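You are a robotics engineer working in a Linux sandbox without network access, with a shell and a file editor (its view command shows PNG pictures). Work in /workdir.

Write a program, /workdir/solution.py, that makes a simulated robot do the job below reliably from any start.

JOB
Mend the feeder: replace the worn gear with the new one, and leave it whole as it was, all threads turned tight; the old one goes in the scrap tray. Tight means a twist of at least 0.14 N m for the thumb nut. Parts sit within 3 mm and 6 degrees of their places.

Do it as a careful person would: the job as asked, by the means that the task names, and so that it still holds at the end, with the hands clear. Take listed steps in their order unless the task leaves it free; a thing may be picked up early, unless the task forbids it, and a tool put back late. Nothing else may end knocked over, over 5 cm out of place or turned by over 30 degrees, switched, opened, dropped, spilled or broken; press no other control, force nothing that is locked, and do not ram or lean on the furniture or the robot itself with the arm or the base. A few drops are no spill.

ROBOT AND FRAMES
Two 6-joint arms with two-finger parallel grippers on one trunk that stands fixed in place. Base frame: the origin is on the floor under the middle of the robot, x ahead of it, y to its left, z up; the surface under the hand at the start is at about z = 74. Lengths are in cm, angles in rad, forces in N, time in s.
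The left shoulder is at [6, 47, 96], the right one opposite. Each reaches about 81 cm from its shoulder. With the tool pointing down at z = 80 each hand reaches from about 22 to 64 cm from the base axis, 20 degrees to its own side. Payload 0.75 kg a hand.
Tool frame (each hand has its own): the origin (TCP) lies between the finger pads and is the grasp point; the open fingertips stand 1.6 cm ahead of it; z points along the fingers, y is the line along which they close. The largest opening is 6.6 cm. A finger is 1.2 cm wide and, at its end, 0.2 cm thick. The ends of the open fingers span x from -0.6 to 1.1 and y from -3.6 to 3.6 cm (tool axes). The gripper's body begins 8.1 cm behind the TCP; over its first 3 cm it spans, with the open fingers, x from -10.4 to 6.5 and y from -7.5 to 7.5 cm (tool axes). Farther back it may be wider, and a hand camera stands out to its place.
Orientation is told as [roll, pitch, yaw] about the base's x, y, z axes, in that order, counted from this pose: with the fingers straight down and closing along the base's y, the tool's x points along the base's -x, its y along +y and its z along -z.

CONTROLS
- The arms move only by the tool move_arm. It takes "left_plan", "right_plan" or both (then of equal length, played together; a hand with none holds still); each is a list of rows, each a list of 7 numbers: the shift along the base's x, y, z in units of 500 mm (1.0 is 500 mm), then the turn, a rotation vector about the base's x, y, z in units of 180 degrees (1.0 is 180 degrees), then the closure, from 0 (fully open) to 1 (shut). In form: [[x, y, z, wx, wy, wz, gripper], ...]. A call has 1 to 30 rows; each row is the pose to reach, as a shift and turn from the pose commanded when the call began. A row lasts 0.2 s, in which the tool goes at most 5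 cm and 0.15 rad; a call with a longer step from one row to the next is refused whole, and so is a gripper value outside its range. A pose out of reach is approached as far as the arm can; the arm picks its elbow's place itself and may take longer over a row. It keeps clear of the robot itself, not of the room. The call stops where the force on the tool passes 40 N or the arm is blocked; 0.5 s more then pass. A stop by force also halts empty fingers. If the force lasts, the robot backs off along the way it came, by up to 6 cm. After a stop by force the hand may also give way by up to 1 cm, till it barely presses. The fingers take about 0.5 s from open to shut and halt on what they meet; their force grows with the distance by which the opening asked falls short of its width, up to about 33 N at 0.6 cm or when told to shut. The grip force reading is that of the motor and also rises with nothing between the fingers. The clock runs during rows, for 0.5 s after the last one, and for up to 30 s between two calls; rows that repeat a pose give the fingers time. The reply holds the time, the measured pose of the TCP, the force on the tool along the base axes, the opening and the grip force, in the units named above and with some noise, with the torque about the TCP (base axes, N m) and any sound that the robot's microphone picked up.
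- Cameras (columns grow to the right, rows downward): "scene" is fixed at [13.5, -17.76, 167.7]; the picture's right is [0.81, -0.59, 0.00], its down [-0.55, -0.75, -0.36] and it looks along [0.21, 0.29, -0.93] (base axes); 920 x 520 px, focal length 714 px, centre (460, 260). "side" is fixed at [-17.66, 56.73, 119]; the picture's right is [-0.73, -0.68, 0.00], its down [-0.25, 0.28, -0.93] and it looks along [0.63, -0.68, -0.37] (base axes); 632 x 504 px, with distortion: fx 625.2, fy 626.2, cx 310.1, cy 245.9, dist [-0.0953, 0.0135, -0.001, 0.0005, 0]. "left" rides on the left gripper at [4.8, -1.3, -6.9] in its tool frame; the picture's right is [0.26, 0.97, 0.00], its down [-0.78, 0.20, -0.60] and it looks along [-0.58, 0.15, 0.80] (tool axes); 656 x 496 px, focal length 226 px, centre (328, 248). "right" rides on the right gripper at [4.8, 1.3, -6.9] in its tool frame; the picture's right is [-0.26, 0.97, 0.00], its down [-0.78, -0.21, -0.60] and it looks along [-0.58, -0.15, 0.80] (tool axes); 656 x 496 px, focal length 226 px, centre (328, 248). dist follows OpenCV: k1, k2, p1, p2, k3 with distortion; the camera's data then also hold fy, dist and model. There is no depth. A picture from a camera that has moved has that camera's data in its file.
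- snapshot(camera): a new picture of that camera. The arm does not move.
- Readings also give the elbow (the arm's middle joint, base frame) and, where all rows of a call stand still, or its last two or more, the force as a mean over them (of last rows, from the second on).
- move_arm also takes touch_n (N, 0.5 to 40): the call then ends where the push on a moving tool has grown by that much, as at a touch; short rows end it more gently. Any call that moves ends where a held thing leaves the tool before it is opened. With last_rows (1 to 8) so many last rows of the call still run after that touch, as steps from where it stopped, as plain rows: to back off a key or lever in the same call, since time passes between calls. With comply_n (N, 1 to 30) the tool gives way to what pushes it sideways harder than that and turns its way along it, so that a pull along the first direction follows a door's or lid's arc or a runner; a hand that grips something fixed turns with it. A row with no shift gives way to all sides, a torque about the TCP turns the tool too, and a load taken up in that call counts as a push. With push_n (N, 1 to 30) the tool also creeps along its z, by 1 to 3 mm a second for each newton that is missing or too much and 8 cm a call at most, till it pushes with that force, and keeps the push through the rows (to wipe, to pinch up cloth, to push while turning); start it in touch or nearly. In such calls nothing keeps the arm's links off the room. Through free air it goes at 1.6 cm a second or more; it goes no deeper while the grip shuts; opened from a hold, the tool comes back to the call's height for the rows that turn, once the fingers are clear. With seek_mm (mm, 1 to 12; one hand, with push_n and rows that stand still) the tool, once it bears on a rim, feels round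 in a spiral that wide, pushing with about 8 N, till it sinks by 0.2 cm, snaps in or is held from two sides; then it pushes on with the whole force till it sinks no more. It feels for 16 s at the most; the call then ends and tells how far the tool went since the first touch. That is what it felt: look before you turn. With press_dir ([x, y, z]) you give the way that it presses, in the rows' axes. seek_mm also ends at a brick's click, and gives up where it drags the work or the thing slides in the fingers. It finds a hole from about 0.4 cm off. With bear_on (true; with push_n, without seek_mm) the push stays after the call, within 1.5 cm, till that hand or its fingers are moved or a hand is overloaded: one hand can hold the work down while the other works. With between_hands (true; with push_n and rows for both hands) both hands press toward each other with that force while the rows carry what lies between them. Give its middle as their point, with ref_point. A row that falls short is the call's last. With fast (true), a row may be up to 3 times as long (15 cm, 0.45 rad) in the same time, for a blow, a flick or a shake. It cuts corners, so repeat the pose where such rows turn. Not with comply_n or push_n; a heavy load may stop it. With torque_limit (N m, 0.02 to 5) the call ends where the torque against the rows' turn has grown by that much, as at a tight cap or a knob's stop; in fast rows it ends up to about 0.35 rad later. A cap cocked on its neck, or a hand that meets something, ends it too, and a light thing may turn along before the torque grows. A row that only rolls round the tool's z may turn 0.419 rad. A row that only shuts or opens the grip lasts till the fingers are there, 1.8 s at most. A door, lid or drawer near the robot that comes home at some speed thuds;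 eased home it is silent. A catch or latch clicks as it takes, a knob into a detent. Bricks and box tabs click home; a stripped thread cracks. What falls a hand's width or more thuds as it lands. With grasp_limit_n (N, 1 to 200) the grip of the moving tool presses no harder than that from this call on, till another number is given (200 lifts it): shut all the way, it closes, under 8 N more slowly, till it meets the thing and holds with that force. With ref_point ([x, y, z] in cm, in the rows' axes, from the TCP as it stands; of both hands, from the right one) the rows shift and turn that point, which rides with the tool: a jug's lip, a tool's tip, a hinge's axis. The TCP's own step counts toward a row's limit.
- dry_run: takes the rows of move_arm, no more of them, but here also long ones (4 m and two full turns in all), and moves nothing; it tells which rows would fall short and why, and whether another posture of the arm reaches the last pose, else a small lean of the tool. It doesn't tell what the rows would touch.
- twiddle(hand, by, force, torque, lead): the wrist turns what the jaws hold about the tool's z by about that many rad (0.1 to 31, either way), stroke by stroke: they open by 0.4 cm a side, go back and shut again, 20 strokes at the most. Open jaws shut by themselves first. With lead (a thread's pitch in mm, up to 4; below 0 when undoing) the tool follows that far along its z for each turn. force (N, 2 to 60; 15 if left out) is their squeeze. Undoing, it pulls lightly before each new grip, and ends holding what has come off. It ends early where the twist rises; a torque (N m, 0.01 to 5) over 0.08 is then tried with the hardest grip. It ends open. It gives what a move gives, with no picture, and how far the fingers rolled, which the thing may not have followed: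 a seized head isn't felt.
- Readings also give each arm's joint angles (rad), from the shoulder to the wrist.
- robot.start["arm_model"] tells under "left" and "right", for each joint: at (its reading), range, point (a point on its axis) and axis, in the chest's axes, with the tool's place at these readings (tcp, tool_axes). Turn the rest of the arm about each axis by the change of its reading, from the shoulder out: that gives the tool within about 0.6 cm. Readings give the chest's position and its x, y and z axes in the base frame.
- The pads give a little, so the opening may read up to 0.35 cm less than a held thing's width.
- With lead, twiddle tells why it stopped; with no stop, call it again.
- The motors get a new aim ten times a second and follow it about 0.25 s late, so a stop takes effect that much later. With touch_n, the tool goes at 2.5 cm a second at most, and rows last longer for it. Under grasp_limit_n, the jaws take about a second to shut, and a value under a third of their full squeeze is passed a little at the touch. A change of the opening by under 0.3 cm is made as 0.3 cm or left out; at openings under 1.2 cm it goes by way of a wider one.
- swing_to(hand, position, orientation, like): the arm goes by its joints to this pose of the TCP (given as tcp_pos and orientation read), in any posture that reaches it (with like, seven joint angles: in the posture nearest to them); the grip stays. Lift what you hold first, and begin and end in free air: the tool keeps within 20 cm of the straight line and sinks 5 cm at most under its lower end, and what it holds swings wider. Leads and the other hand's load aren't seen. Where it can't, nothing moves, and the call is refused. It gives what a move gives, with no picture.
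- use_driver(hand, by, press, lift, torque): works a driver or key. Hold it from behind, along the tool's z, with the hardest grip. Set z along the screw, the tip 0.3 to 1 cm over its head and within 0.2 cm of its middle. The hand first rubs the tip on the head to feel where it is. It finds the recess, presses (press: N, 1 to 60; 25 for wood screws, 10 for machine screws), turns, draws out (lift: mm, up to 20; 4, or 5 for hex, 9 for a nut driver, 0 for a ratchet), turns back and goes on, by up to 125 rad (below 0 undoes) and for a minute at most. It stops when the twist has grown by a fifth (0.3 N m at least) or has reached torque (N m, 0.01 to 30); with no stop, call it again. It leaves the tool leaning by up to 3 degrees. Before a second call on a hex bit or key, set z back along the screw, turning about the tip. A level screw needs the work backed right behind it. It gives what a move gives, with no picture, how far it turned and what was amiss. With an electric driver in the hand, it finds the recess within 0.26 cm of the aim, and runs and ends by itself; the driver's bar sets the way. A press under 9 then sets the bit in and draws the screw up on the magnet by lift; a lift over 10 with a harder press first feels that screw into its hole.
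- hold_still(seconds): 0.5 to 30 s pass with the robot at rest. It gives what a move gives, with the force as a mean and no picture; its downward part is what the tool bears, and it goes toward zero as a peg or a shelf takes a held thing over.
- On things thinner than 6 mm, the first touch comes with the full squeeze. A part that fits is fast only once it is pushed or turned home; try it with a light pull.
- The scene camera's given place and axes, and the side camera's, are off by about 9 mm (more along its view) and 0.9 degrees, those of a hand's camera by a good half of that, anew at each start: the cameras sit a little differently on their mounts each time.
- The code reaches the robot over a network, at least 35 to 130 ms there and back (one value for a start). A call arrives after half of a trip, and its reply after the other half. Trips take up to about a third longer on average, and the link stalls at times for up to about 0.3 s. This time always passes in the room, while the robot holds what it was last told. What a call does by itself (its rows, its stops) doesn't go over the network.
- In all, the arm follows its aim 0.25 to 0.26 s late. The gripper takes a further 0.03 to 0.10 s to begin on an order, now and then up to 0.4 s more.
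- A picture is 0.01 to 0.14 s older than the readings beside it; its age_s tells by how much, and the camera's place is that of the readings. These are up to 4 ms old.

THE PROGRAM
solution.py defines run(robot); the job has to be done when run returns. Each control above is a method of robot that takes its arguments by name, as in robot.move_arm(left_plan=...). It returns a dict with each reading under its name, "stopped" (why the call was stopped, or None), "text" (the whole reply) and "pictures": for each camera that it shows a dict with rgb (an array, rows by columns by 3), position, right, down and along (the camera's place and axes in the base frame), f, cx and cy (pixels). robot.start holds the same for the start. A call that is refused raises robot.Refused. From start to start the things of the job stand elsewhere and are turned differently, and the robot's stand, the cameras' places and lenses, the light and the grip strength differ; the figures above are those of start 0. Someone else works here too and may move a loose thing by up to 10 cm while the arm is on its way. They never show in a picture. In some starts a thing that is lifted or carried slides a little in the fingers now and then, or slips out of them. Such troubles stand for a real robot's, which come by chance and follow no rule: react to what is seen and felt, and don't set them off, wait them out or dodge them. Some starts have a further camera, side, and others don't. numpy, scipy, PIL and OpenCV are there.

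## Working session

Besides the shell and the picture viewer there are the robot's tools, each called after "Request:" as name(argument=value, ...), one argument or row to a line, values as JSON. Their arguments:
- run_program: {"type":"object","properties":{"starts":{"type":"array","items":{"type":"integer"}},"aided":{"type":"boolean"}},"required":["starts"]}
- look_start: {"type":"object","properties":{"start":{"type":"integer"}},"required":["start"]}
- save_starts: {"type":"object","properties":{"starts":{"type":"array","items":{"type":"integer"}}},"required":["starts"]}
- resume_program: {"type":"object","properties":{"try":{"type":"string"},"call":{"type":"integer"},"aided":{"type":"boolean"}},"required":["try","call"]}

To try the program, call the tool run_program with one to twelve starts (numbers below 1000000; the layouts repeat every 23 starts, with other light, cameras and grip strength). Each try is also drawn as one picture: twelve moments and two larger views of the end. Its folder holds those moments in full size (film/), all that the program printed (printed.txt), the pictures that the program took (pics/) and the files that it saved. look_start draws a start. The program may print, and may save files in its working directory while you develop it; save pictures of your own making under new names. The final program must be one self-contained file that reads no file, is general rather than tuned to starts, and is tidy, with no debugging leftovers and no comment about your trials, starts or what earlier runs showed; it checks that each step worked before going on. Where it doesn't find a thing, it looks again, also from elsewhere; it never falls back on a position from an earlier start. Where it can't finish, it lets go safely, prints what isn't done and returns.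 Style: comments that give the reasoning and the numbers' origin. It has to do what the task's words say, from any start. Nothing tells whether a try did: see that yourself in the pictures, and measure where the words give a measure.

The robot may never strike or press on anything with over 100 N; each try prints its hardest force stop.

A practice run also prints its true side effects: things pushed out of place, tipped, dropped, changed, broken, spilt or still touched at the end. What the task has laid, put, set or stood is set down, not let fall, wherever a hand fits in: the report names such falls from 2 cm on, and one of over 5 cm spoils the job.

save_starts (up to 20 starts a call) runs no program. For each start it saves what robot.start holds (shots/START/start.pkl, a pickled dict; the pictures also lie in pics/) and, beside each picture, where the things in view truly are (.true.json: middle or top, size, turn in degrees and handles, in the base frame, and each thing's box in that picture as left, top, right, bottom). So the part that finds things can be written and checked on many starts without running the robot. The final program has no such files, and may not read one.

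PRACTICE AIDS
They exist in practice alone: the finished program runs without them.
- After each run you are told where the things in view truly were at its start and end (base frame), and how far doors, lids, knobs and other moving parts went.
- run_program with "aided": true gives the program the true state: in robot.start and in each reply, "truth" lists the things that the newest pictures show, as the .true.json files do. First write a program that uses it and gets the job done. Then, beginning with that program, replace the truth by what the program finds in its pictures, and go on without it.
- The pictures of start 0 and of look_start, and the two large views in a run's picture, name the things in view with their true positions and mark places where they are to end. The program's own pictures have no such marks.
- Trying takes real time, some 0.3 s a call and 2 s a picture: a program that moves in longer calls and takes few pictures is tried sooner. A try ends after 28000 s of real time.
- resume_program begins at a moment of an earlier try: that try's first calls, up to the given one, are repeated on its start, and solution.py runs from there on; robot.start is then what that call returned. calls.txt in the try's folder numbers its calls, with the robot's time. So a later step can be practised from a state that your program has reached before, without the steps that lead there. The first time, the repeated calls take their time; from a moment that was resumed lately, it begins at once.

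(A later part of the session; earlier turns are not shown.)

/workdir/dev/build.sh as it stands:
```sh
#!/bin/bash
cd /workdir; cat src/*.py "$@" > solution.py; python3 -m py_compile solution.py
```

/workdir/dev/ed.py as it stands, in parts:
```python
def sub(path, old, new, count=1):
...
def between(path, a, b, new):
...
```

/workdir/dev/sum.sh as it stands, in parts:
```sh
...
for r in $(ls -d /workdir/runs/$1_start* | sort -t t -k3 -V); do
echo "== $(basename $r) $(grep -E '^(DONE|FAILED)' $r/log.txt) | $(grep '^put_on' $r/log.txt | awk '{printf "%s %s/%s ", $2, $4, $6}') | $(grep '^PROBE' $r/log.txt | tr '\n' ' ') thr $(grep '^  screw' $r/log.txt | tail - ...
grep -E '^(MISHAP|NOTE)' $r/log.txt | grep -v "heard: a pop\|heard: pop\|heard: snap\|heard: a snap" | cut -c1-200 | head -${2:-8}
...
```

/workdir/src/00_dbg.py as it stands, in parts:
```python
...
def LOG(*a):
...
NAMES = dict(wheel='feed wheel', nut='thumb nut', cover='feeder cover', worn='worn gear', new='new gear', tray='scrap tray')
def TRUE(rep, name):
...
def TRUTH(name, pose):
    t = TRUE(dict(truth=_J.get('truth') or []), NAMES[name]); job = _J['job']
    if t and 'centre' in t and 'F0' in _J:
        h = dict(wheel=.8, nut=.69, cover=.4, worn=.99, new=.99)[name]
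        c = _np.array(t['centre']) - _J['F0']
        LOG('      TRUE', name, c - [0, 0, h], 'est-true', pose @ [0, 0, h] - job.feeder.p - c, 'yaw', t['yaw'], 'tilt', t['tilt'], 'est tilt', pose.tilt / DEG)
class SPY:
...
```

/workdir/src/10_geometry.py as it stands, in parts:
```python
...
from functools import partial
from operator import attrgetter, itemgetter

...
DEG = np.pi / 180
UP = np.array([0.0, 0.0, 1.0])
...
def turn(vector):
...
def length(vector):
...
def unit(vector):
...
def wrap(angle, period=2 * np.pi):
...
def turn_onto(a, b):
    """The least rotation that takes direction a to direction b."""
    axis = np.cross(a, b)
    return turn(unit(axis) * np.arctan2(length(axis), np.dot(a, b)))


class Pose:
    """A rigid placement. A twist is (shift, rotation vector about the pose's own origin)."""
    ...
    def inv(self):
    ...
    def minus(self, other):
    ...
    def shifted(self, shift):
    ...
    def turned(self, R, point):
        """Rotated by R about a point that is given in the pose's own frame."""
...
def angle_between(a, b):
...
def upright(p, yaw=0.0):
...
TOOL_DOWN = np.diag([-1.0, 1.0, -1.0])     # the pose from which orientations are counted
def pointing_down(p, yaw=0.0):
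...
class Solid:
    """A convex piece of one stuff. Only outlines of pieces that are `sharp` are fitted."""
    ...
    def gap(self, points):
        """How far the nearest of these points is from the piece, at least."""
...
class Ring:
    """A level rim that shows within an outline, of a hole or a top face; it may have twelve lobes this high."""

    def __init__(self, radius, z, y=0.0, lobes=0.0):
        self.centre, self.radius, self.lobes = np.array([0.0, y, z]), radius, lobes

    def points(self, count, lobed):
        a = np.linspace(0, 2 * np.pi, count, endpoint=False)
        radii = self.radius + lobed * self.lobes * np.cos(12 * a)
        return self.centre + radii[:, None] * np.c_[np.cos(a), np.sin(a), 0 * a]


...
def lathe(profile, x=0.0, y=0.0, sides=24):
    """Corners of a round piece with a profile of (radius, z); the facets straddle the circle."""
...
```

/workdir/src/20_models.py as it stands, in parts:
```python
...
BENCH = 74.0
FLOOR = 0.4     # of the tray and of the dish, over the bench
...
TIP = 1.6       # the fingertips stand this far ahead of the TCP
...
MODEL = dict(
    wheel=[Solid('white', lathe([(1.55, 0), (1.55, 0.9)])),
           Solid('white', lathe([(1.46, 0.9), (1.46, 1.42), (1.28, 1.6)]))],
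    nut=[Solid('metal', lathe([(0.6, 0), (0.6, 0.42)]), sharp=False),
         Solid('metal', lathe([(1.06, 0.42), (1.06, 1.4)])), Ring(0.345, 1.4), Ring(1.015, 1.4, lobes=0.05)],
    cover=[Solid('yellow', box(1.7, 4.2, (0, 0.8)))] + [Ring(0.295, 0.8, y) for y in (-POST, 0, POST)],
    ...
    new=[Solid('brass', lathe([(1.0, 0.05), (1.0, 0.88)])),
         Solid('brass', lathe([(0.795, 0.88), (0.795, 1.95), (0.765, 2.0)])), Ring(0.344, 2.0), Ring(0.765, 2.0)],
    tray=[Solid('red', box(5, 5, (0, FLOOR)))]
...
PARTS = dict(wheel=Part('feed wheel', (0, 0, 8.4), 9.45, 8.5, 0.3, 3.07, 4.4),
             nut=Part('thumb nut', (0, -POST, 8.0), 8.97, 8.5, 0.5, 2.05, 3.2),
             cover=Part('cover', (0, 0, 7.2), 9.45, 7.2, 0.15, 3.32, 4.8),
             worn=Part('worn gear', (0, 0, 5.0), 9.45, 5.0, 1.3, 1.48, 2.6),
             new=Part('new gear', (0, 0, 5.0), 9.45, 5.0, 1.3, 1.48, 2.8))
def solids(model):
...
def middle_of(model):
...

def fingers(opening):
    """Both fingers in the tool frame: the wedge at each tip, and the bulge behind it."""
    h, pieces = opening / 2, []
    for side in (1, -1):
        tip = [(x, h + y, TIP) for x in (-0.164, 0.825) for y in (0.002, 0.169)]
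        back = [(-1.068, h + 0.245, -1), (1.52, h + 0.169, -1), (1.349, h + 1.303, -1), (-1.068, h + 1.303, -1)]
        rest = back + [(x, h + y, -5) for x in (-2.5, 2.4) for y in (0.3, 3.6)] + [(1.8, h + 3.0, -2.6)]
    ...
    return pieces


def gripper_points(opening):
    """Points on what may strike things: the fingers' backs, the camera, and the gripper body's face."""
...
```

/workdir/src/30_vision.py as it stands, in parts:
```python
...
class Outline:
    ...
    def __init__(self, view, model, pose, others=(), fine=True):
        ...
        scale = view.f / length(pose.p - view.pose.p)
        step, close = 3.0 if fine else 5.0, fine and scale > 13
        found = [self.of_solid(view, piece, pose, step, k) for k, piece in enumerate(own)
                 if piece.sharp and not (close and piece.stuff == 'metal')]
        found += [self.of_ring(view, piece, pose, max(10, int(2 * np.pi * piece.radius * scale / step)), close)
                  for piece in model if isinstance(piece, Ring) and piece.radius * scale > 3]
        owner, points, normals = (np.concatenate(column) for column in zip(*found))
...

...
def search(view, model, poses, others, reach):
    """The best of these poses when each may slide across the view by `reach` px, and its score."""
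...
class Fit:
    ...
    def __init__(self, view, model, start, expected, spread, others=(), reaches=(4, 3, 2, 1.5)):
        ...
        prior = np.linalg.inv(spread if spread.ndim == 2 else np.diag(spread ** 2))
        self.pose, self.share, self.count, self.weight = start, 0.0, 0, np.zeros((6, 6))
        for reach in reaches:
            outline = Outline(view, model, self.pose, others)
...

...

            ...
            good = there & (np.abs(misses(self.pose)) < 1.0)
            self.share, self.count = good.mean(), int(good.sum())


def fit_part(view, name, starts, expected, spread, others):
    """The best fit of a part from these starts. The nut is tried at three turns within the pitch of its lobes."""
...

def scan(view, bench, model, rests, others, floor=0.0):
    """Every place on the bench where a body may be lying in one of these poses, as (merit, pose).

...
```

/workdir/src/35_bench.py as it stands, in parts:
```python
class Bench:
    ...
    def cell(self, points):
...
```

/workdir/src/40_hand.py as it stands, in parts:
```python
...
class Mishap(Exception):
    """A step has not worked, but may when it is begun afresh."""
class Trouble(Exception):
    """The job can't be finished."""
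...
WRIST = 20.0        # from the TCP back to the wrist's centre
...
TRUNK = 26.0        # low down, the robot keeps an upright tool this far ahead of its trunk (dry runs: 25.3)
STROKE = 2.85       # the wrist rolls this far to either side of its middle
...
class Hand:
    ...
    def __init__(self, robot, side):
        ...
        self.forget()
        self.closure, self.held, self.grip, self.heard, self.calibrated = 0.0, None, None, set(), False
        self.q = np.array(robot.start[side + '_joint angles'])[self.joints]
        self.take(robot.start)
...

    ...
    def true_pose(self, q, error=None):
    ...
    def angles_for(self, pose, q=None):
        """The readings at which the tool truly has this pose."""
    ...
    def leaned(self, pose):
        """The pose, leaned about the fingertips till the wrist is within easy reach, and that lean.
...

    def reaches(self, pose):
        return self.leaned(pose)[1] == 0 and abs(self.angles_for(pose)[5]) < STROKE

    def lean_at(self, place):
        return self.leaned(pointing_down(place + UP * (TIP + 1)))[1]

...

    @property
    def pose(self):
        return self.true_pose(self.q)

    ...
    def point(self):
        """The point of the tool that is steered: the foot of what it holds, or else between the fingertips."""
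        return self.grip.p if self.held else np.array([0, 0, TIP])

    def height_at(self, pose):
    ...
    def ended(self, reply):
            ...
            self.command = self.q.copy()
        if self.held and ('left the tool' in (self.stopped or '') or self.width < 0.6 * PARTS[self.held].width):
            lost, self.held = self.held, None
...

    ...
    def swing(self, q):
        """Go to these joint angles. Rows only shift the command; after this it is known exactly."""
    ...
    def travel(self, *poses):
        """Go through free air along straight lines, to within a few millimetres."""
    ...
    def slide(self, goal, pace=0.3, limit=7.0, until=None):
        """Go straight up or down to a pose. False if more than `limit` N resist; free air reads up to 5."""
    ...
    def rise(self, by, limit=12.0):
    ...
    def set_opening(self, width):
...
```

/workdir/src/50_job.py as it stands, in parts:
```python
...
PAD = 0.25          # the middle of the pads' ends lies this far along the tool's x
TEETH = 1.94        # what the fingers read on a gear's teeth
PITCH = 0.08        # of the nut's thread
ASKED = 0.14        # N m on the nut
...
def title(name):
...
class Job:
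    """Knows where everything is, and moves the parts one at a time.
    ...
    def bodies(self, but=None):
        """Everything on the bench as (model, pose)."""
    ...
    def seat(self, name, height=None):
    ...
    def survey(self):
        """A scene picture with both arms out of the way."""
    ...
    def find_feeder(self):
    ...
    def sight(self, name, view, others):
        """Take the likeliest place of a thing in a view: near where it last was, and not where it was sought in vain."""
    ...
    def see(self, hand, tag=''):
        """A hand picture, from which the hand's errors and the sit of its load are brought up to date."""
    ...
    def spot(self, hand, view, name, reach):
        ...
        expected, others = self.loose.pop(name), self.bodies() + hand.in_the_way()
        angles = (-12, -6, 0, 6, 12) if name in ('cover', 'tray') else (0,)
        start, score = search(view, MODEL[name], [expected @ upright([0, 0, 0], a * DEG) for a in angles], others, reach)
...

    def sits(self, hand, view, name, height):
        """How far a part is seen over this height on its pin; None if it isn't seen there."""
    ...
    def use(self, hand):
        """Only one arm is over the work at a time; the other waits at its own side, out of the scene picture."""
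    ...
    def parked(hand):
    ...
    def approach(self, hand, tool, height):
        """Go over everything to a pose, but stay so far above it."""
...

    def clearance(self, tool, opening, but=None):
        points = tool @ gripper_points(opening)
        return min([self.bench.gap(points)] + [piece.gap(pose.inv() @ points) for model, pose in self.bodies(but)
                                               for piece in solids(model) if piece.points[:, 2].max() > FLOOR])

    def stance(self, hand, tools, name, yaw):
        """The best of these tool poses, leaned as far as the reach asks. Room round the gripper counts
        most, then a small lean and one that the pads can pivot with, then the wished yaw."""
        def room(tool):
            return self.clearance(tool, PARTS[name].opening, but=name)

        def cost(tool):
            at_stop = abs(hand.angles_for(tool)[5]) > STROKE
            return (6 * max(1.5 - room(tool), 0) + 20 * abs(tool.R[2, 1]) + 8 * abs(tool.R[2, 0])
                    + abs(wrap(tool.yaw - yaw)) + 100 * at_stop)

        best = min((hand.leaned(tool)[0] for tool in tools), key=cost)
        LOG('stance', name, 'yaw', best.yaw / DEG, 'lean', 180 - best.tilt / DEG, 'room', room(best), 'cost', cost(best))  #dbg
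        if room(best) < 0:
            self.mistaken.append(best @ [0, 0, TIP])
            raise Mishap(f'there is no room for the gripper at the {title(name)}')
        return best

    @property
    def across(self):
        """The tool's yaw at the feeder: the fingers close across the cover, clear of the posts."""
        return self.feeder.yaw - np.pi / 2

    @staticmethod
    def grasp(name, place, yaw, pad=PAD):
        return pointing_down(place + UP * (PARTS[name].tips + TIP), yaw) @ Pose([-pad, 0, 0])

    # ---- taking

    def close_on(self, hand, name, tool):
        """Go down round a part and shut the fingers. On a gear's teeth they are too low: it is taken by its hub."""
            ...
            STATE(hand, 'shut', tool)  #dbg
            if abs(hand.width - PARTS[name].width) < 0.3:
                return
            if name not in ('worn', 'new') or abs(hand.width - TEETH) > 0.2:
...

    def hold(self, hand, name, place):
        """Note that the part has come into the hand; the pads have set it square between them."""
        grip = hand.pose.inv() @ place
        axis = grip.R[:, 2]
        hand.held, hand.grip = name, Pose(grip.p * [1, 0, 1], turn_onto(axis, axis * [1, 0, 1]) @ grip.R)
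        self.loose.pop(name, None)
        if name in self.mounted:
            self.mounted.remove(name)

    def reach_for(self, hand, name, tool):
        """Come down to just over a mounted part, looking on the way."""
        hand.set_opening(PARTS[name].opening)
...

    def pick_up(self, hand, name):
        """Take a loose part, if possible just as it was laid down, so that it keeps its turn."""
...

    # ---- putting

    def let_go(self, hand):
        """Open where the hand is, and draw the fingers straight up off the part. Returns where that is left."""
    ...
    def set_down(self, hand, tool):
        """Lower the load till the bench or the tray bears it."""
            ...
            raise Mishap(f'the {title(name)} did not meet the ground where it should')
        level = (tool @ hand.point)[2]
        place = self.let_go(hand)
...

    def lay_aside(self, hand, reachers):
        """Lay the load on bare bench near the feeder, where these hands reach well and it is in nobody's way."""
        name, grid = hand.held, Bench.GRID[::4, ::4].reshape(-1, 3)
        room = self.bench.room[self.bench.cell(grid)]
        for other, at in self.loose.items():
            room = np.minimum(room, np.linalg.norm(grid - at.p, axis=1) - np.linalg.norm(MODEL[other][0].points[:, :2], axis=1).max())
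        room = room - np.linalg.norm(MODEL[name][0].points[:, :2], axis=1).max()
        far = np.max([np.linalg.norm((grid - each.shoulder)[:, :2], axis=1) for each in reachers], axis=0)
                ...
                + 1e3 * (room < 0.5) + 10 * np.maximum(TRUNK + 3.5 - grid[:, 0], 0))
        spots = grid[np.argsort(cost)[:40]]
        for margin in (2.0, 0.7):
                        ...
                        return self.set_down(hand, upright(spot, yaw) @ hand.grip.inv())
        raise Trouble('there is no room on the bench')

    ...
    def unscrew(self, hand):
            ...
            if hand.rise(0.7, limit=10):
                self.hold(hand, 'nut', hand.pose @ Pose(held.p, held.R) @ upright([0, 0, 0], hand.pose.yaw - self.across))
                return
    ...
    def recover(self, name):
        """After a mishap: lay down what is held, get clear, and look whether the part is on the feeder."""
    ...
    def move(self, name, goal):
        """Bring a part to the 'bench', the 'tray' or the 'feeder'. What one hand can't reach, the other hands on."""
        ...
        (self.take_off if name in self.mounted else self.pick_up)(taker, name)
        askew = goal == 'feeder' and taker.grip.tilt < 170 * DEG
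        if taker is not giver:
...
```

View /workdir/v/t3.png

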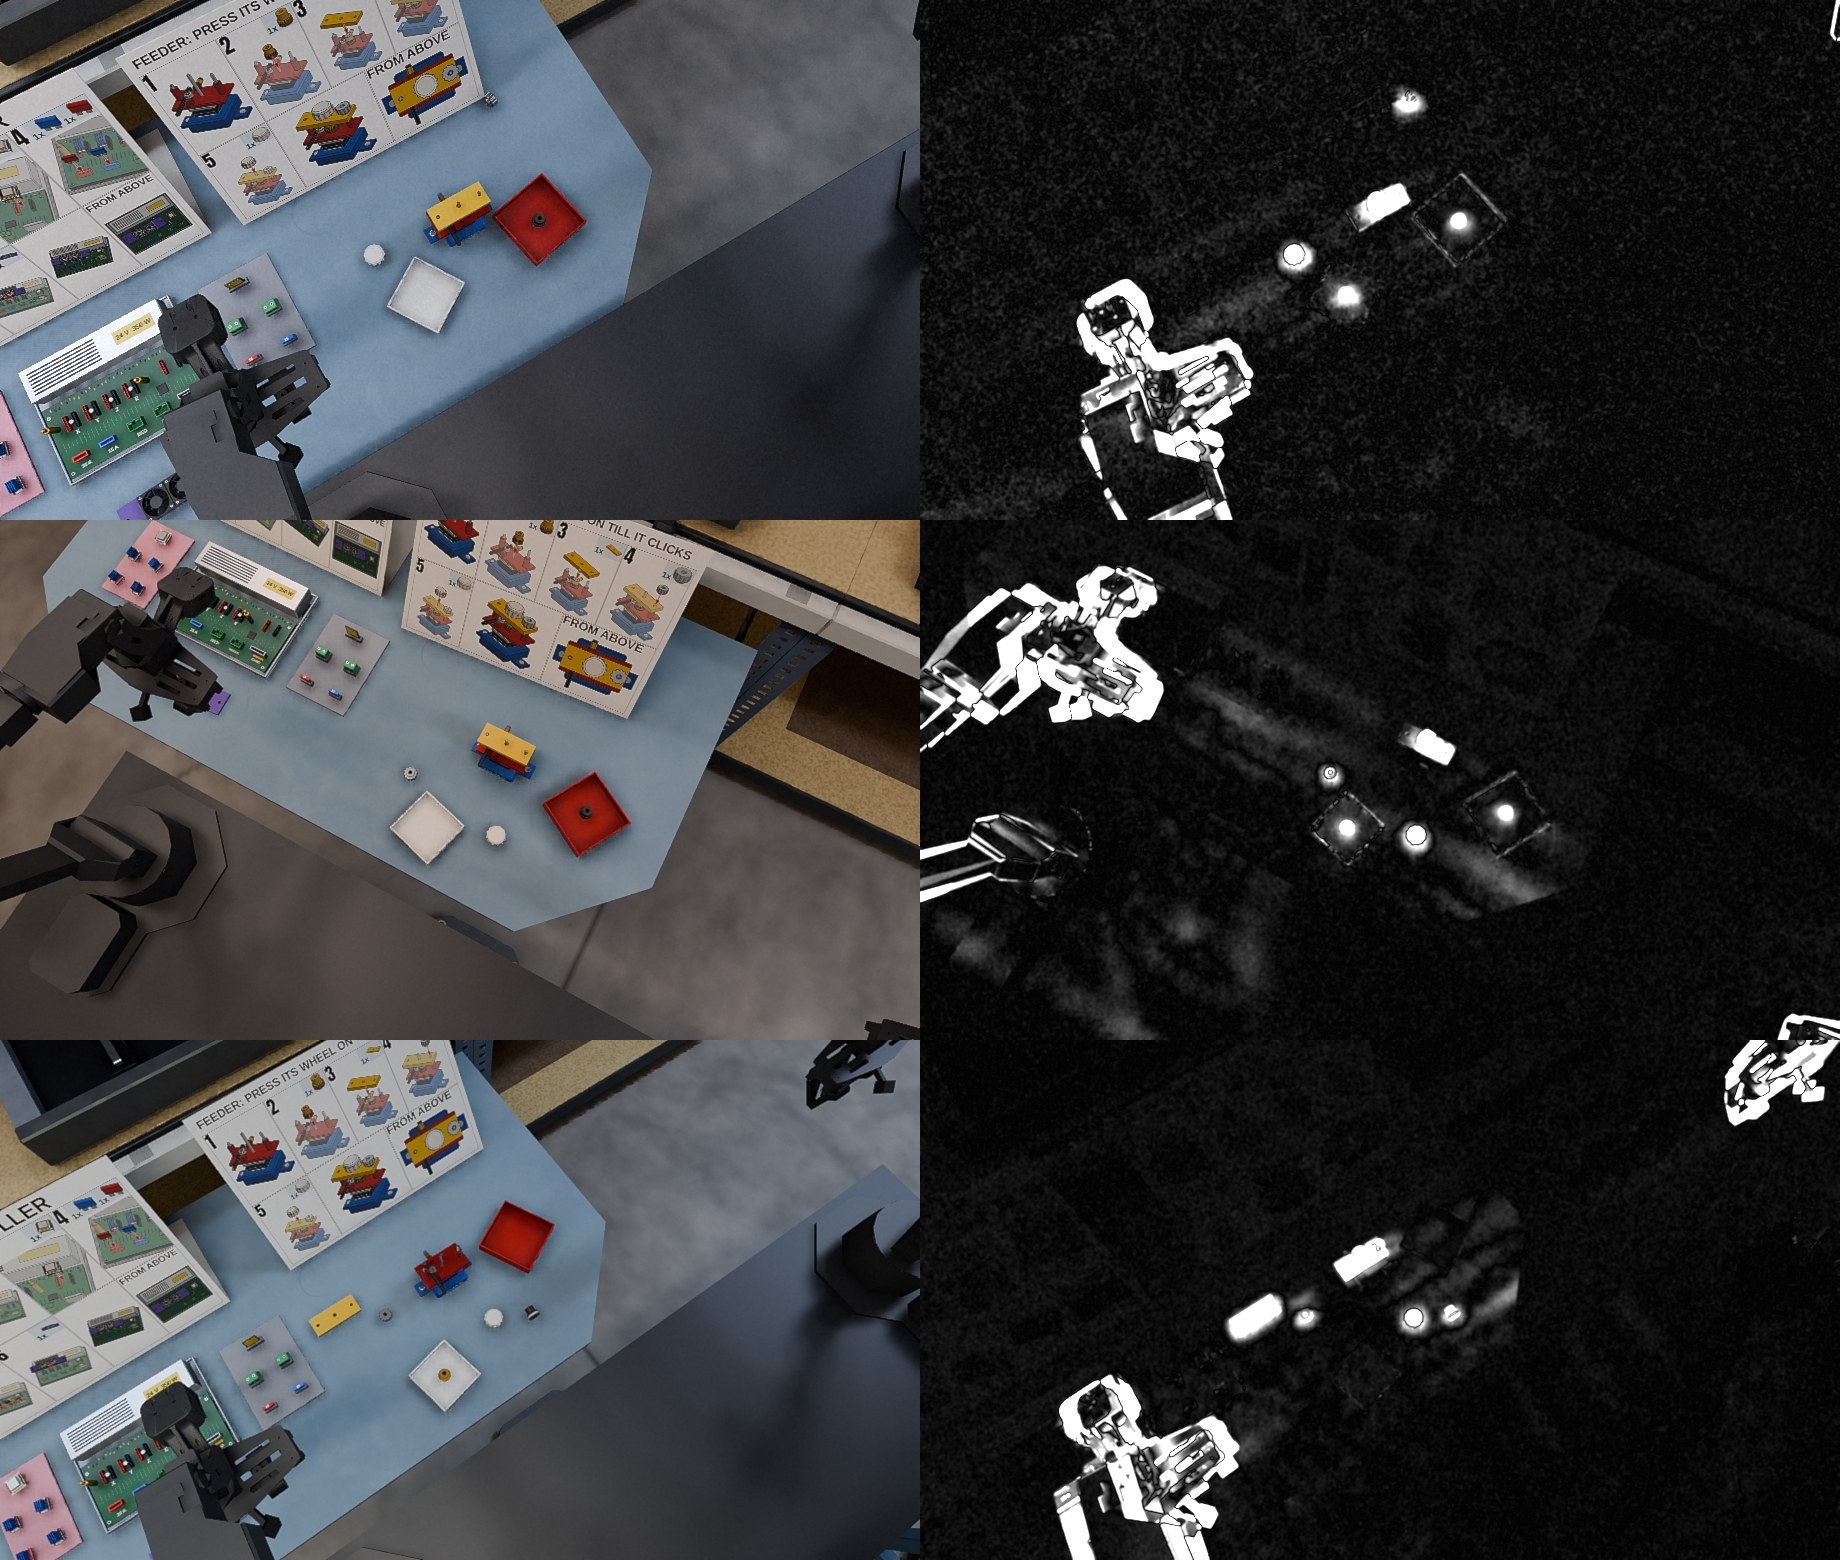

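```bash
cd /workdir; cp -r src src_025; cd dev; cat > e1.py <<'E'
from ed import sub, between
sub('G', """    axis = np.cross(a, b)
    return turn(""", """    axis = np.cross(a, b) + [0, 1e-8, 0]
    return turn(""")
sub('G', '''    """A level rim that shows within an outline, of a hole or a top face; it may have twelve lobes this high."""

    def __init__(self, radius, z, y=0.0, lobes=0.0):
        self.centre, self.radius, self.lobes = np.array([0.0, y, z]), radius, lobes
''', '''    """A rim that shows within an outline, on a face that looks up (1) or down (-1); it may have twelve lobes this high."""

    def __init__(self, radius, z, y=0.0, lobes=0.0, looks=1):
        self.centre, self.radius, self.lobes, self.looks = np.array([0.0, y, z]), radius, lobes, looks
''')
sub('M', """Solid('white', lathe([(1.46, 0.9), (1.46, 1.42), (1.28, 1.6)]))],""", """Solid('white', lathe([(1.46, 0.9), (1.46, 1.42), (1.28, 1.6)])), Ring(0.3, 0, looks=-1)],""")
sub('M', """Ring(0.345, 1.4), Ring(1.015, 1.4, lobes=0.05)],""", """Ring(0.345, 1.4), Ring(1.015, 1.4, lobes=0.05),
         Ring(0.345, 0, looks=-1), Ring(0.6, 0, looks=-1), Ring(1.015, 0.42, lobes=0.05, looks=-1)],""")
sub('M', """Ring(0.344, 2.0), Ring(0.765, 2.0)],""", """Ring(0.344, 2.0), Ring(0.765, 2.0),
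         Ring(0.344, 0, looks=-1)],""")
sub('M', '''def fingers(opening):''', '''# The tilts, in degrees, at which a fallen part can rest. A gear lies on its teeth or sinks 13 degrees onto its hub.
FALLEN = dict(wheel=(90, 180), nut=(42, 90, 180), worn=(96, 180), new=(96, 180))


def lowest(name, pose):
    return min((pose @ piece.points)[:, 2].min() for piece in solids(MODEL[name]))


def grounded(name, R):
    """A part in this attitude that touches the ground, with its middle over the origin."""
    return Pose(-R @ middle_of(MODEL[name]) * [1, 1, 0] - UP * lowest(name, Pose(R=R)), R)


def resting(name, tilt, heading):
    return grounded(name, turn(UP * heading) @ turn([0, tilt, 0]))


def fingers(opening):''')
sub('V', """        step, close = 3.0 if fine else 5.0, fine and scale > 13
""", """        facing = unit(pose.inv() @ view.pose.p)[2]
        step, close = 3.0 if fine else 5.0, fine and scale > 13 and abs(facing) > 0.5
""")
sub('V', """for piece in model if isinstance(piece, Ring) and piece.radius * scale > 3]""", """for piece in model if isinstance(piece, Ring) and piece.radius * scale > 3 and piece.looks * facing > 0.2]""")
sub('V', """        self.pose, self.share, self.count, self.weight = start, 0.0, 0, np.zeros((6, 6))
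""", """        self.pose, self.share, self.count, self.missing, self.weight = start, 0.0, 0, 0, np.zeros((6, 6))
""")
sub('V', """self.share, self.count = good.mean(), int(good.sum())""", """self.share, self.count, self.missing = good.mean(), int(good.sum()), int((~good).sum())""")
sub('V', '''def scan(view,''', '''def make_out(view, name, expected, others, reach):
    """How a loose thing lies, near its expected place: its pose, and a merit from 0 to 2.

    Of all the ways it can rest, that one is taken which explains the most edges and misses the fewest.
    """
    middle, tries = middle_of(MODEL[name]), []
    ground = Pose([*(expected @ middle)[:2], lowest(name, expected)])
    for tilt in (0, *FALLEN.get(name, ())):
        lying = 0 < tilt < 180
        spins = range(0, 360, 24) if lying else (0,) if name in FALLEN else range(-12, 13, 6)
        rests = [ground @ resting(name, tilt * DEG, expected.yaw + spin * DEG) for spin in spins]
        start, score = search(view, MODEL[name], rests, others, reach)
        rest = min(rests, key=lambda rest: length(start.minus(rest)[3:]))
        rest = rest.shifted((start @ middle - rest @ middle) * [1, 1, 0])
        fit = fit_part(view, name, [start], rest, [2, 2, 0.1] + [0.1 if lying else 0.01] * 2 + [0.2], others)
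        heading = np.arctan2(*fit.pose.R[1::-1, 2]) if lying else expected.yaw if name in FALLEN else fit.pose.yaw
        rest = resting(name, tilt * DEG, heading)
        tries.append((fit.count - fit.missing, score + fit.share, rest.shifted(fit.pose @ middle - rest @ middle)))
        LOG('   way', name, tilt, heading / DEG, 'score', score, 'share', fit.share, fit.count, fit.missing)  #dbg
    _, merit, pose = max(tries, key=itemgetter(0))
    return pose, merit


def scan(view,''')
between('J', "        angles = (-12, -6, 0, 6, 12) if name", "    def sits(", '''        pose, merit = make_out(view, name, expected, others, reach)
        LOG('spot', name, merit, 'tilt', pose.tilt / DEG, pose.p - self.feeder.p, 'moved', pose.p - expected.p)  #dbg
        TRUTH(name, pose)  #dbg
        if merit < 1.15:    # the thing itself has 1.3 or more, anything else 1.0 at the most
            self.mistaken.append(expected.p)
            raise Mishap(f'the {title(name)} is not where it was')
        self.mistaken = []
        self.loose[name], self.last_seen[name] = pose, pose.p

''')
sub('H', """        self.closure, self.held, self.grip, self.heard, self.calibrated = 0.0, None, None, set(), False
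""", """        self.closure, self.heard, self.calibrated = 0.0, set(), False
        self.held = self.grip = self.held_width = None
""")
sub('H', "self.width < 0.6 * PARTS[self.held].width", "self.width < 0.6 * self.held_width")
between('H', "    def reaches(self, pose):", "    def lean_at", '''    def attains(self, pose):
        """Whether the wrist's joints allow this pose, with the wrist clear of the trunk."""
        q = self.angles_for(pose)
        return (abs(q[5]) < STROKE and length(self.true_pose(q).minus(pose)[3:]) < 3 * DEG
                and (pose @ [0, 0, -WRIST])[0] > min(TRUNK, pose.p[0]) - 4)

    def reaches(self, pose):
        return self.leaned(pose)[1] == 0 and self.attains(pose)

''')
sub('H', '''        """The point of the tool that is steered: the foot of what it holds, or else between the fingertips."""
        return self.grip.p if self.held else np.array([0, 0, TIP])
''', '''        """The point of the tool that is steered: the foot of what it holds upright, or else between the fingertips."""
        return self.grip.p if self.held and not self.holds_fallen else np.array([0, 0, TIP])

    @property
    def holds_fallen(self):
        return self.grip.tilt < 150 * DEG
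''')
between('J', "    def clearance(self, tool", "    @property\n    def across", '''    def clearance(self, tool, opening, but=None):
        """The least gap round the gripper. What else shows on the bench is taken to be 3 cm high."""
        own = gripper_points(opening)
        points, body = tool @ own, tool @ own[own[:, 2] < -5]
        high = body[:, 2] - BENCH
        gaps = [self.bench.gap(points), high.min(), np.maximum(high - 3, self.bench.room[self.bench.cell(body)]).min()]
        return min(gaps + [piece.gap(pose.inv() @ points) for model, pose in self.bodies(but)
                           for piece in solids(model) if piece.points[:, 2].max() > FLOOR])

    def stance(self, hand, tools, name, yaw, axis=UP):
        """The best of these tool poses, leaned as far as the reach asks. Room round the gripper counts most,
        then a tool along the part's axis and a lean that the pads can pivot with, then the wished yaw."""
        def room(tool):
            return self.clearance(tool, self.opening(name), but=name)

        def cost(tool):
            return (6 * max(1.5 - room(tool), 0) + 8 * angle_between(axis, -tool.R[:, 2]) + 12 * abs(tool.R[2, 1])
                    + 3 * abs(axis @ tool.R[:, 1]) + axis[2] ** 2 * abs(wrap(tool.yaw - yaw)) + 100 * (not hand.attains(tool)))

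        best = min((hand.leaned(tool)[0] for tool in tools), key=cost)
        LOG('stance', name, 'yaw', best.yaw / DEG, 'lean', 180 - best.tilt / DEG, 'to axis', angle_between(axis, -best.R[:, 2]) / DEG, 'room', room(best), 'cost', cost(best))  #dbg
        if room(best) < 0:
            self.mistaken.append(best @ [0, 0, TIP])
            raise Mishap(f'there is no room for the gripper at the {title(name)}')
        return best

    def fallen(self, name):
        return name in self.loose and self.loose[name].tilt > 20 * DEG

    def opening(self, name):
        return PARTS[name].opening + 0.6 * self.fallen(name)

''')
sub('J', """            if abs(hand.width - PARTS[name].width) < 0.3:
""", """            if abs(hand.width - PARTS[name].width) < 0.3 or self.fallen(name) and hand.width > 1.2:
""")
between('J', "    def hold(self, hand", "        self.loose.pop(name, None)", '''    def hold(self, hand, name, place):
        """Note that the part has come into the hand; the pads have set it square between them.

        A round part has no turn of its own: it is given the one that it would have on the feeder.
        """
        grip, middle = hand.pose.inv() @ place, middle_of(MODEL[name])
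        axis = grip.R[:, 2] * ([1, 0, 1] if abs(grip.R[1, 2]) < 0.7 else [0, 1, 0])
        R = grip.R if name == 'cover' else TOOL_DOWN @ turn(UP * np.pi / 2)
        R = turn_onto(R[:, 2], axis) @ R
        hand.held, hand.grip, hand.held_width = name, Pose(grip @ middle * [1, 0, 1] - R @ middle, R), hand.width
''')
sub('J', """hand.pose @ Pose(held.p, held.R) @ upright([0, 0, 0], hand.pose.yaw - self.across))""", """hand.pose @ held)""")
between('J', "    def pick_up(self", "    # ---- putting", '''    def grasps(self, name):
        """The ways to take a loose part. A fallen one is taken by its middle, across its axis or by its ends."""
        place, pads = self.loose[name], [PAD, 0, TIP]
        yaws = self.across + np.arange(24) * np.pi / 12
        if not self.fallen(name):
            yaws = place.yaw + np.array([-1, 1]) * np.pi / 2 if name == 'cover' else yaws
            tools = [self.grasp(name, place.p, yaw) for yaw in yaws]
            return [tool.turned(turn(tool.R[:, 1] * pitch * DEG), pads) for tool in tools for pitch in (0, -20, 20)]
        yaws = yaws if place.tilt > 170 * DEG else place.yaw + np.arange(4) * np.pi / 2
        middle, tools = place @ (middle_of(MODEL[name]) + 0.2 * UP), []
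        for yaw in yaws:
            for pitch in np.linspace(-LEAN, LEAN, 9):
                tool = pointing_down(middle, yaw) @ Pose(R=turn([0, pitch, 0])) @ Pose([-PAD, 0, 0.45 - TIP])
                tips = (tool @ fingers(0)[0].points)[:, 2].min() - lowest(name, place)
                tools.append(tool.shifted(UP * max(0.25 - tips, 0)))
        return tools

    def pick_up(self, hand, name):
        """Take a loose part, if possible just as it was laid down, so that it keeps its turn."""
        for _ in range(3):
            place = self.loose[name]
            tool = self.stance(hand, self.grasps(name), name, self.laid_with.get(name, self.across), place.R[:, 2] * _J.get('up', 1))
            hand.set_opening(self.opening(name))
            self.approach(hand, tool, 3.8)
            hand.swing(hand.command)
            self.spot(hand, self.see(hand, name + '_a'), name, 45)
            if self.lies_as(name, place):
                break

        def aim():
            if not self.lies_as(name, place):
                raise Mishap(f'it is not clear how the {title(name)} lies')
            return self.loose[name] @ place.inv() @ tool

        if length((aim().p - hand.pose.p)[:2]) > 1.0:
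            hand.travel(aim().shifted(UP * 3.5))
        hand.slide(aim().shifted(UP * 1.8), 0.5)
        self.spot(hand, self.see(hand, name + '_b'), name, 15)
        self.close_on(hand, name, aim())
        self.hold(hand, name, self.loose[name])
        hand.rise(0.8)

    def lies_as(self, name, place):
        return angle_between(self.loose[name].R[:, 2], place.R[:, 2]) < 15 * DEG

''')
between('J', "        level = (tool @ hand.point)[2]", "    def lay_aside", '''        level = lowest(name, tool @ hand.grip)
        place = self.let_go(hand)
        self.loose[name] = upright([*(place @ middle_of(MODEL[name]))[:2], level], place.yaw)
        self.last_seen[name], self.laid_with[name] = place.p, tool.yaw
        self.spot(hand, self.see(hand, name + '_left'), name, 25)

    @staticmethod
    def laying(hand, spot, yaw, lean=LEAN):
        """The tool's pose with its load on a spot, as upright as a lean of the tool up to this makes it."""
        axis = hand.grip.R[:, 2] * _J.get('up', 1)
        pitch = np.clip(np.arctan2(axis[0], 1e-3 - axis[2]), -lean, lean)
        R = pointing_down(spot, yaw).R @ turn([0, pitch, 0]) @ hand.grip.R
        return Pose(spot) @ grounded(hand.held, R) @ hand.grip.inv()

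''')
sub('J', '''        """Lay the load on bare bench near the feeder, where these hands reach well and it is in nobody's way."""
''', '''        """Lay the load on bare bench near the feeder, where these hands reach well and it is in nobody's way.

        A fallen part was taken with the tool leaning one way and is laid with it leaning the other. So it
        drops onto its foot, or from its head onto its side; for that case there must be room to do this again.
        """
''')
between('J', "        spots = grid[np.argsort(cost)[:40]]", "        raise Trouble('there is no room on the bench')", '''        spots = grid[np.argsort(cost)[:160:4] if hand.holds_fallen or _J.get('up') == -1 else np.argsort(cost)[:40]]
        yaws = self.across + np.array([0, 90, 45, -45, -90, 180, 135, -135]) * DEG
        for margin, lean in ((2.0, LEAN), (1.2, LEAN), (0.7, LEAN), (0.7, LEAN - 8 * DEG)):
            for yaw, spot in product(yaws, spots):
                tools = [self.laying(hand, spot, yaw, lean)]
                if hand.holds_fallen:
                    tools.append(self.laying(hand, spot, yaw + np.pi, lean))
                if all(self.clearance(tool, PARTS[name].opening) > margin and hand.reaches(tool) for tool in tools):
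                    LOG('lay', name, spot - self.feeder.p, yaw / DEG, 'lean', 180 - tools[0].tilt / DEG, 'tilt', (tools[0] @ hand.grip).tilt / DEG, 'margin', margin, 'room', self.bench.room[self.bench.cell(spot)])  #dbg
                    self.approach(hand, tools[0], 2.5)
                    self.see(hand, name + '_lay')
                    return self.set_down(hand, self.laying(hand, spot, yaw, lean))
''')
sub('G', "from operator", "from itertools import product\nfrom operator")
sub('J', "PITCH = 0.08 ", "LEAN = 38 * DEG     # leaned so far, the gripper's body is 1.5 cm over the bench\nPITCH = 0.08 ")
sub('J', "askew = goal == 'feeder' and taker.grip.tilt < 170 * DEG", "askew = taker.holds_fallen or goal == 'feeder' and taker.grip.tilt < 170 * DEG")
sub('D', "pose @ [0, 0, h] - job.feeder.p - c, 'yaw'", "pose @ [0, 0, h] - job.feeder.p - c, 'yaw'")
E
python3 e1.py; cat > x_tip.py <<'E'


def run(robot):
    """dev: tip each part over on purpose, and stand it up again"""
    job = Job(robot)
    for hand in job.hands:
        hand.swing(hand.angles_for(job.parked(hand)))
    view = job.find_feeder()
    job.worker = hand = min(job.hands, key=lambda hand: length(job.seat('nut').p - hand.shoulder))
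    for name in ('tray', 'new'):
        job.sight(name, view, job.bodies())

    def tilt(name):
        return TRUE(dict(truth=_J['truth']), NAMES[name])['tilt']

    def looks(name):
        for yaw in (0, 70, -120):
            at = job.loose[name] @ middle_of(MODEL[name])
            hand.set_opening(job.opening(name))
            tool = hand.leaned(pointing_down([*at[:2], BENCH + 5.5], job.across + yaw * DEG))[0]
            job.approach(hand, tool, 0)
            job.see(hand, name + '_look')

    real_grasps = Job.grasps
    for name in ('wheel', 'nut', 'cover', 'worn', 'new'):
        try:
            LOG('MOVE', name)
            job.move(name, 'bench')
            if name == 'cover':
                continue
            for up, goal in ((-1, 180), (1, 0)):
                _J['up'] = up
                for k in range(4):
                    if abs(tilt(name) - goal) < 10:
                        break
                    LOG('TURN', name, up, 'true tilt', tilt(name), f'#{_J["n"]}')
                    if up < 0 and not job.fallen(name):
                        def grasps(self, name):
                            place = self.loose[name]
                            middle, tools = place @ (middle_of(MODEL[name]) + 0.2 * UP), []
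                            for yaw in self.across + np.arange(24) * np.pi / 12:
                                for pitch in (-LEAN, LEAN):
                                    tool = pointing_down(middle, yaw) @ Pose(R=turn([0, pitch, 0])) @ Pose([-PAD, 0, 0.45 - TIP])
                                    tips = (tool @ fingers(0)[0].points)[:, 2].min() - lowest(name, place)
                                    tools.append(tool.shifted(UP * max(0.25 - tips, 0)))
                            return tools
                        Job.grasps, fallen = grasps, Job.fallen
                        Job.fallen = lambda self, name: True
                        try:
                            job.use(hand); job.pick_up(hand, name)
                        finally:
                            Job.grasps, Job.fallen = real_grasps, fallen
                    else:
                        job.use(hand); job.pick_up(hand, name)
                    job.lay_aside(hand, [hand])
                    if up < 0:
                        looks(name)
                        job.survey()
                LOG('TURNED', name, up, 'true tilt', tilt(name))
        except (Mishap, Trouble, robot.Refused) as mishap:
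            LOG('MISHAP', mishap, f'#{_J.get("n")}')
            _J['up'] = 1
            job.recover(name)
        _J['up'] = 1
    job.survey()
E
./build.sh dev/x_tip.py
```

```text
(no output)
```

Request:
run_program(
  starts=[1047,1048],
  aided=true,
)

```text
start 1047: the program crashed; ended at 976 s after 780 calls; force stops 0; side effects: ff gear is still touched; picture: runs/026_start1047/film.png
truly, at the start (base frame, cm): new gear middle [50.1, 26.4, 75.4], turned -118.0 degrees; feeder cover middle [46.0, 10.0, 81.6], turned -90.0 degrees; thumb nut middle [46.0, 6.7, 82.7], turned -90.0 degrees; feed wheel middle [46.0, 10.0, 83.2], turned -90.0 degrees; worn gear middle [46.0, 10.0, 80.0], turned -90.0 degrees; scrap tray top [33.3, 13.0, 74.4], turned 141.0 degrees; scrap tray middle [33.3, 13.0, 75.1], turned 141.0 degrees; blue fuse middle [42.5, 40.2, 75.8], turned -90.0 degrees; spares dish middle [50.1, 26.4, 74.6], turned -118.0 degrees; terminal block middle [48.0, 40.2, 75.8], turned -90.0 degrees; red fuse middle [42.5, 45.8, 75.8], turned -90.0 degrees; terminal block middle [48.0, 45.8, 75.8], turned -90.0 degrees; module stand middle [48.0, 43.0, 74.7], turned -90.0 degrees; memory card middle [53.5, 43.0, 76.2], turned -90.0 degrees; feeder leaflet middle [70.1, 8.0, 87.3], turned -88.0 degrees
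truly, at the end (base frame, cm): new gear middle [30.4, 38.0, 77.3], turned -50.0 degrees; feeder cover middle [33.1, -3.1, 74.4], turned -90.0 degrees; thumb nut middle [35.5, 34.3, 74.7], turned 33.0 degrees; feed wheel middle [36.4, 24.9, 74.8], turned 117.0 degrees; worn gear middle [34.7, 29.7, 75.0], turned -163.0 degrees; scrap tray top [33.3, 13.0, 74.4], turned 141.0 degrees; blue fuse middle [42.5, 40.2, 75.8], turned -90.0 degrees; red fuse middle [42.5, 45.8, 75.8], turned -90.0 degrees; terminal block middle [48.0, 40.2, 75.8], turned -90.0 degrees; module stand middle [48.0, 43.0, 74.7], turned -90.0 degrees; terminal block middle [48.0, 45.8, 75.8], turned -90.0 degrees; spares dish middle [50.1, 26.4, 74.6], turned -118.0 degrees; memory card middle [53.5, 43.0, 76.2], turned -90.0 degrees; scrap tray middle [33.3, 13.0, 75.1], turned 141.0 degrees; fan bridge middle [32.0, 64.0, 74.7], turned -87.0 degrees; printer controller middle [48.5, 64.0, 76.5], turned -90.0 degrees
Traceback (most recent call last):
  File "solution.py", line 1704, in run
    job.lay_aside(hand, [hand])
    ~~~~~~~~~~~~~^^^^^^^^^^^^^^
  File "solution.py", line 1392, in lay_aside
    raise Trouble('there is no room on the bench')
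<run_path>.Trouble: there is no room on the bench

During handling of the above exception, another exception occurred:

Traceback (most recent call last):
  File "solution.py", line 1712, in run
    job.recover(name)
    ~~~~~~~~~~~^^^^^^
  File "solution.py", line 1567, in recover
    self.lay_aside(hand, [hand])
    ~~~~~~~~~~~~~~^^^^^^^^^^^^^^
  File "solution.py", line 1392, in lay_aside
    raise Trouble('there is no room on the bench')
<run_path>.Trouble: there is no room on the bench

start 1048: the program crashed; ended at 319 s after 258 calls; force stops 0; side effects: ff cover is still touched; picture: runs/026_start1048/film.png
truly, at the start (base frame, cm): new gear middle [28.9, 1.9, 75.4], turned -96.0 degrees; feeder cover middle [41.0, -5.0, 81.6], turned -90.0 degrees; thumb nut middle [41.0, -8.3, 82.7], turned -90.0 degrees; feed wheel middle [41.0, -5.0, 83.2], turned -90.0 degrees; worn gear middle [41.0, -5.0, 80.0], turned -90.0 degrees; scrap tray top [41.9, 7.6, 74.4], turned -66.0 degrees; spares dish middle [28.9, 1.9, 74.6], turned -96.0 degrees; scrap tray middle [41.9, 7.6, 75.1], turned -66.0 degrees; blue fuse middle [37.5, 25.2, 75.8], turned -90.0 degrees; terminal block middle [43.0, 25.2, 75.8], turned -90.0 degrees; red fuse middle [37.5, 30.8, 75.8], turned -90.0 degrees; feeder leaflet middle [65.1, -8.6, 87.3], turned -90.0 degrees; module stand middle [43.0, 28.0, 74.7], turned -90.0 degrees; terminal block middle [43.0, 30.8, 75.8], turned -90.0 degrees; memory card middle [48.5, 28.0, 76.2], turned -90.0 degrees
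truly, at the end (base frame, cm): new gear middle [28.9, 1.9, 75.4], turned -96.0 degrees; feeder cover middle [30.1, -11.8, 75.2], turned -90.0 degrees; thumb nut middle [31.0, -7.5, 74.7], turned 80.0 degrees; feed wheel middle [34.2, -19.7, 74.8], turned -161.0 degrees; worn gear middle [41.0, -5.0, 80.0], turned -90.0 degrees; scrap tray top [41.9, 7.6, 74.4], turned -66.0 degrees; spares dish middle [28.9, 1.9, 74.6], turned -96.0 degrees; scrap tray middle [41.9, 7.6, 75.1], turned -66.0 degrees; fan bridge middle [27.0, 49.0, 74.7], turned -87.0 degrees; red fuse middle [37.5, 30.8, 75.8], turned -90.0 degrees; printer controller middle [43.5, 49.0, 76.5], turned -90.0 degrees; terminal block middle [43.0, 30.8, 75.8], turned -90.0 degrees; blue fuse middle [37.5, 25.2, 75.8], turned -90.0 degrees; stepper driver middle [38.5, 66.6, 75.7], turned -86.0 degrees; module stand middle [43.0, 28.0, 74.7], turned -90.0 degrees; terminal block middle [43.0, 25.2, 75.8], turned -90.0 degrees
Traceback (most recent call last):
  File "solution.py", line 1677, in run
    job.move(name, 'bench')
    ~~~~~~~~^^^^^^^^^^^^^^^
  File "solution.py", line 1591, in move
    self.lay_aside(giver, [giver])
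    ~~~~~~~~~~~~~~^^^^^^^^^^^^^^^^
  File "solution.py", line 1391, in lay_aside
    return self.set_down(hand, self.laying(hand, spot, yaw, lean))
           ~~~~~~~~~~~~~^^^^^^^^^^^^^^^^^^^^^^^^^^^^^^^^^^^^^^^^^^
  File "solution.py", line 1349, in set_down
    raise Mishap(f'the {title(name)} did not meet the ground where it should')
<run_path>.Mishap: the cover did not meet the ground where it should

During handling of the above exception, another exception occurred:

Traceback (most recent call last):
  File "solution.py", line 1712, in run
    job.recover(name)
    ~~~~~~~~~~~^^^^^^
  File "solution.py", line 1567, in recover
    self.lay_aside(hand, [hand])
    ~~~~~~~~~~~~~~^^^^^^^^^^^^^^
  File "solution.py", line 1391, in lay_aside
    return self.set_down(hand, self.laying(hand, spot, yaw, lean))
           ~~~~~~~~~~~~~^^^^^^^^^^^^^^^^^^^^^^^^^^^^^^^^^^^^^^^^^^
  File "solution.py", line 1349, in set_down
    raise Mishap(f'the {title(name)} did not meet the ground where it should')
<run_path>.Mishap: the cover did not meet the ground where it should
```

```bash
cd /workdir; for s in 1047 1048; do echo == $s; grep -E '^(MOVE|TURN|MISHAP|NOTE|lay|stance|spot|shut|   way|      TRUE)' runs/026_start$s/log.txt | awk '/^      TRUE/{if(p)print substr($0,1,120);p=0;next}{p=/^spot/;print}' | grep -v '^   way' | cut -c1-130 | sed -n '1,400p' | awk '{ if ($1=="TRUE") {print "        ", $(NF-7),$(NF-6),$(NF-5),$(NF-4),$(NF-3)} else if ($1=="shut") {print "shut", $2, $(NF-10), $(NF-9), $(NF-11)} else print }' > /tmp/o$s.txt; grep -E '^(MOVE|TURN|MISHAP|NOTE|lay|stance)' /tmp/o$s.txt; done
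```

```text
== 1047
MOVE wheel
NOTE 31 left None ['heard: pop']
lay wheel [-12.13 -10.85   0.  ] -90.28 lean 0.02 tilt 0.00 margin 2.00 room 5.84
TURN wheel -1 true tilt 0 #53
stance wheel yaw -60.06 lean 9.05 to axis 170.95 room 3.97 cost 24.61
lay wheel [-7.13 14.15  0.  ] -90.28 lean 38.00 tilt 47.52 margin 2.00 room 5.26
TURN wheel -1 true tilt 0 #103
stance wheel yaw -90.28 lean 38.00 to axis 142.00 room 1.64 cost 19.83
lay wheel [-10.13  19.15   0.  ] -90.28 lean 30.00 tilt 68.41 margin 0.70 room 5.03
MISHAP the feed wheel is not where it was #140
MOVE nut
lay nut [-12.13  -9.85   0.  ] -90.28 lean 0.01 tilt 0.00 margin 2.00 room 4.85
TURN nut -1 true tilt 0 #253
stance nut yaw 29.72 lean 38.00 to axis 142.00 room 1.34 cost 22.89
lay nut [-14.13  15.15   0.  ] -90.28 lean 30.00 tilt 67.71 margin 0.70 room 5.01
TURN nut -1 true tilt 0 #300
stance nut yaw -105.28 lean 38.00 to axis 142.00 room 1.95 cost 20.09
lay nut [-1.13 10.15  0.  ] -0.28 lean 30.00 tilt 67.83 margin 0.70 room 3.26
TURN nut -1 true tilt 0 #352
stance nut yaw 119.72 lean 38.00 to axis 142.00 room 1.41 cost 22.44
lay nut [-13.13  20.15   0.  ] -135.28 lean 38.00 tilt 76.37 margin 0.70 room 4.37
TURN nut -1 true tilt 90 #403
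stance nut yaw -135.28 lean 0.00 to axis 0.00 room 4.27 cost 0.00
MISHAP the thumb nut is not where it was #408
MOVE cover
lay cover [-13.13 -12.85   0.  ] -90.28 lean 0.04 tilt 0.00 margin 2.00 room 7.75
MOVE worn
lay worn [-5.13 19.15  0.  ] -90.28 lean 0.04 tilt 0.00 margin 2.00 room 4.42
TURN worn -1 true tilt 0 #500
stance worn yaw 179.72 lean 38.00 to axis 142.00 room 1.67 cost 21.40
lay worn [-4.13 17.15  0.  ] -90.28 lean 38.00 tilt 76.32 margin 0.70 room 3.02
TURN worn -1 true tilt 103 #548
stance worn yaw -90.28 lean 0.00 to axis 0.00 room 3.21 cost 0.00
stance worn yaw 92.10 lean 38.00 to axis 46.00 room 1.30 cost 7.65
lay worn [-16.13  18.15   0.  ] -90.28 lean 30.00 tilt 163.46 margin 0.70 room 4.93
TURNED worn -1 true tilt 180
TURN worn 1 true tilt 180 #601
stance worn yaw -75.28 lean 28.50 to axis 151.50 room 1.90 cost 21.42
lay worn [-11.13  20.15   0.  ] -90.28 lean 30.00 tilt 121.29 margin 0.70 room 3.25
TURN worn 1 true tilt 90 #636
stance worn yaw -89.06 lean 38.00 to axis 58.00 room 1.35 cost 9.02
lay worn [-11.13  20.15   0.  ] -90.28 lean 30.00 tilt 28.02 margin 0.70 room 3.25
TURNED worn 1 true tilt 0
MOVE new
stance new yaw -90.28 lean 0.00 to axis 0.00 room 3.97 cost 0.00
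lay new [-5.13 19.15  0.  ] -90.28 lean 0.61 tilt 0.00 margin 2.00 room 4.45
TURN new -1 true tilt 0 #704
stance new yaw 89.72 lean 38.00 to axis 142.00 room 1.78 cost 22.97
lay new [-16.13  29.15   0.  ] -90.28 lean 30.00 tilt 67.08 margin 0.70 room 4.95
TURN new -1 true tilt 103 #755
stance new yaw -90.28 lean 0.00 to axis 0.00 room 4.35 cost 0.00
stance new yaw -85.84 lean 28.50 to axis 55.50 room 2.00 cost 7.75
MISHAP there is no room on the bench #777
== 1048
MOVE wheel
NOTE 31 right None ['heard: pop']
lay wheel [-10.92  -3.7    0.  ] -90.01 lean 0.26 tilt 0.00 margin 2.00 room 6.00
TURN wheel -1 true tilt 0 #50
stance wheel yaw -75.01 lean 38.00 to axis 142.00 room 1.74 cost 20.09
lay wheel [ -3.92 -14.7    0.  ] -0.01 lean 38.00 tilt 76.36 margin 2.00 room 7.81
MISHAP the feed wheel is not where it was #86
MOVE nut
lay nut [-9.92 -2.7   0.  ] -90.01 lean 0.15 tilt 0.00 margin 2.00 room 4.98
TURN nut -1 true tilt 0 #197
stance nut yaw -91.51 lean 38.00 to axis 100.00 room 1.69 cost 13.98
stance nut yaw -90.01 lean 20.00 to axis 160.00 room 1.66 cost 22.34
stance nut yaw 53.63 lean 28.50 to axis 109.50 room 3.20 cost 16.67
MISHAP it is not clear how the thumb nut lies #210
MOVE cover
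lay cover [-10.92  -6.7    0.  ] -90.01 lean 0.02 tilt 0.00 margin 2.00 room 8.28
MISHAP the cover did not meet the ground where it should #247
lay cover [-10.92  -6.7    0.  ] -90.01 lean 0.52 tilt 0.31 margin 2.00 room 8.28
```

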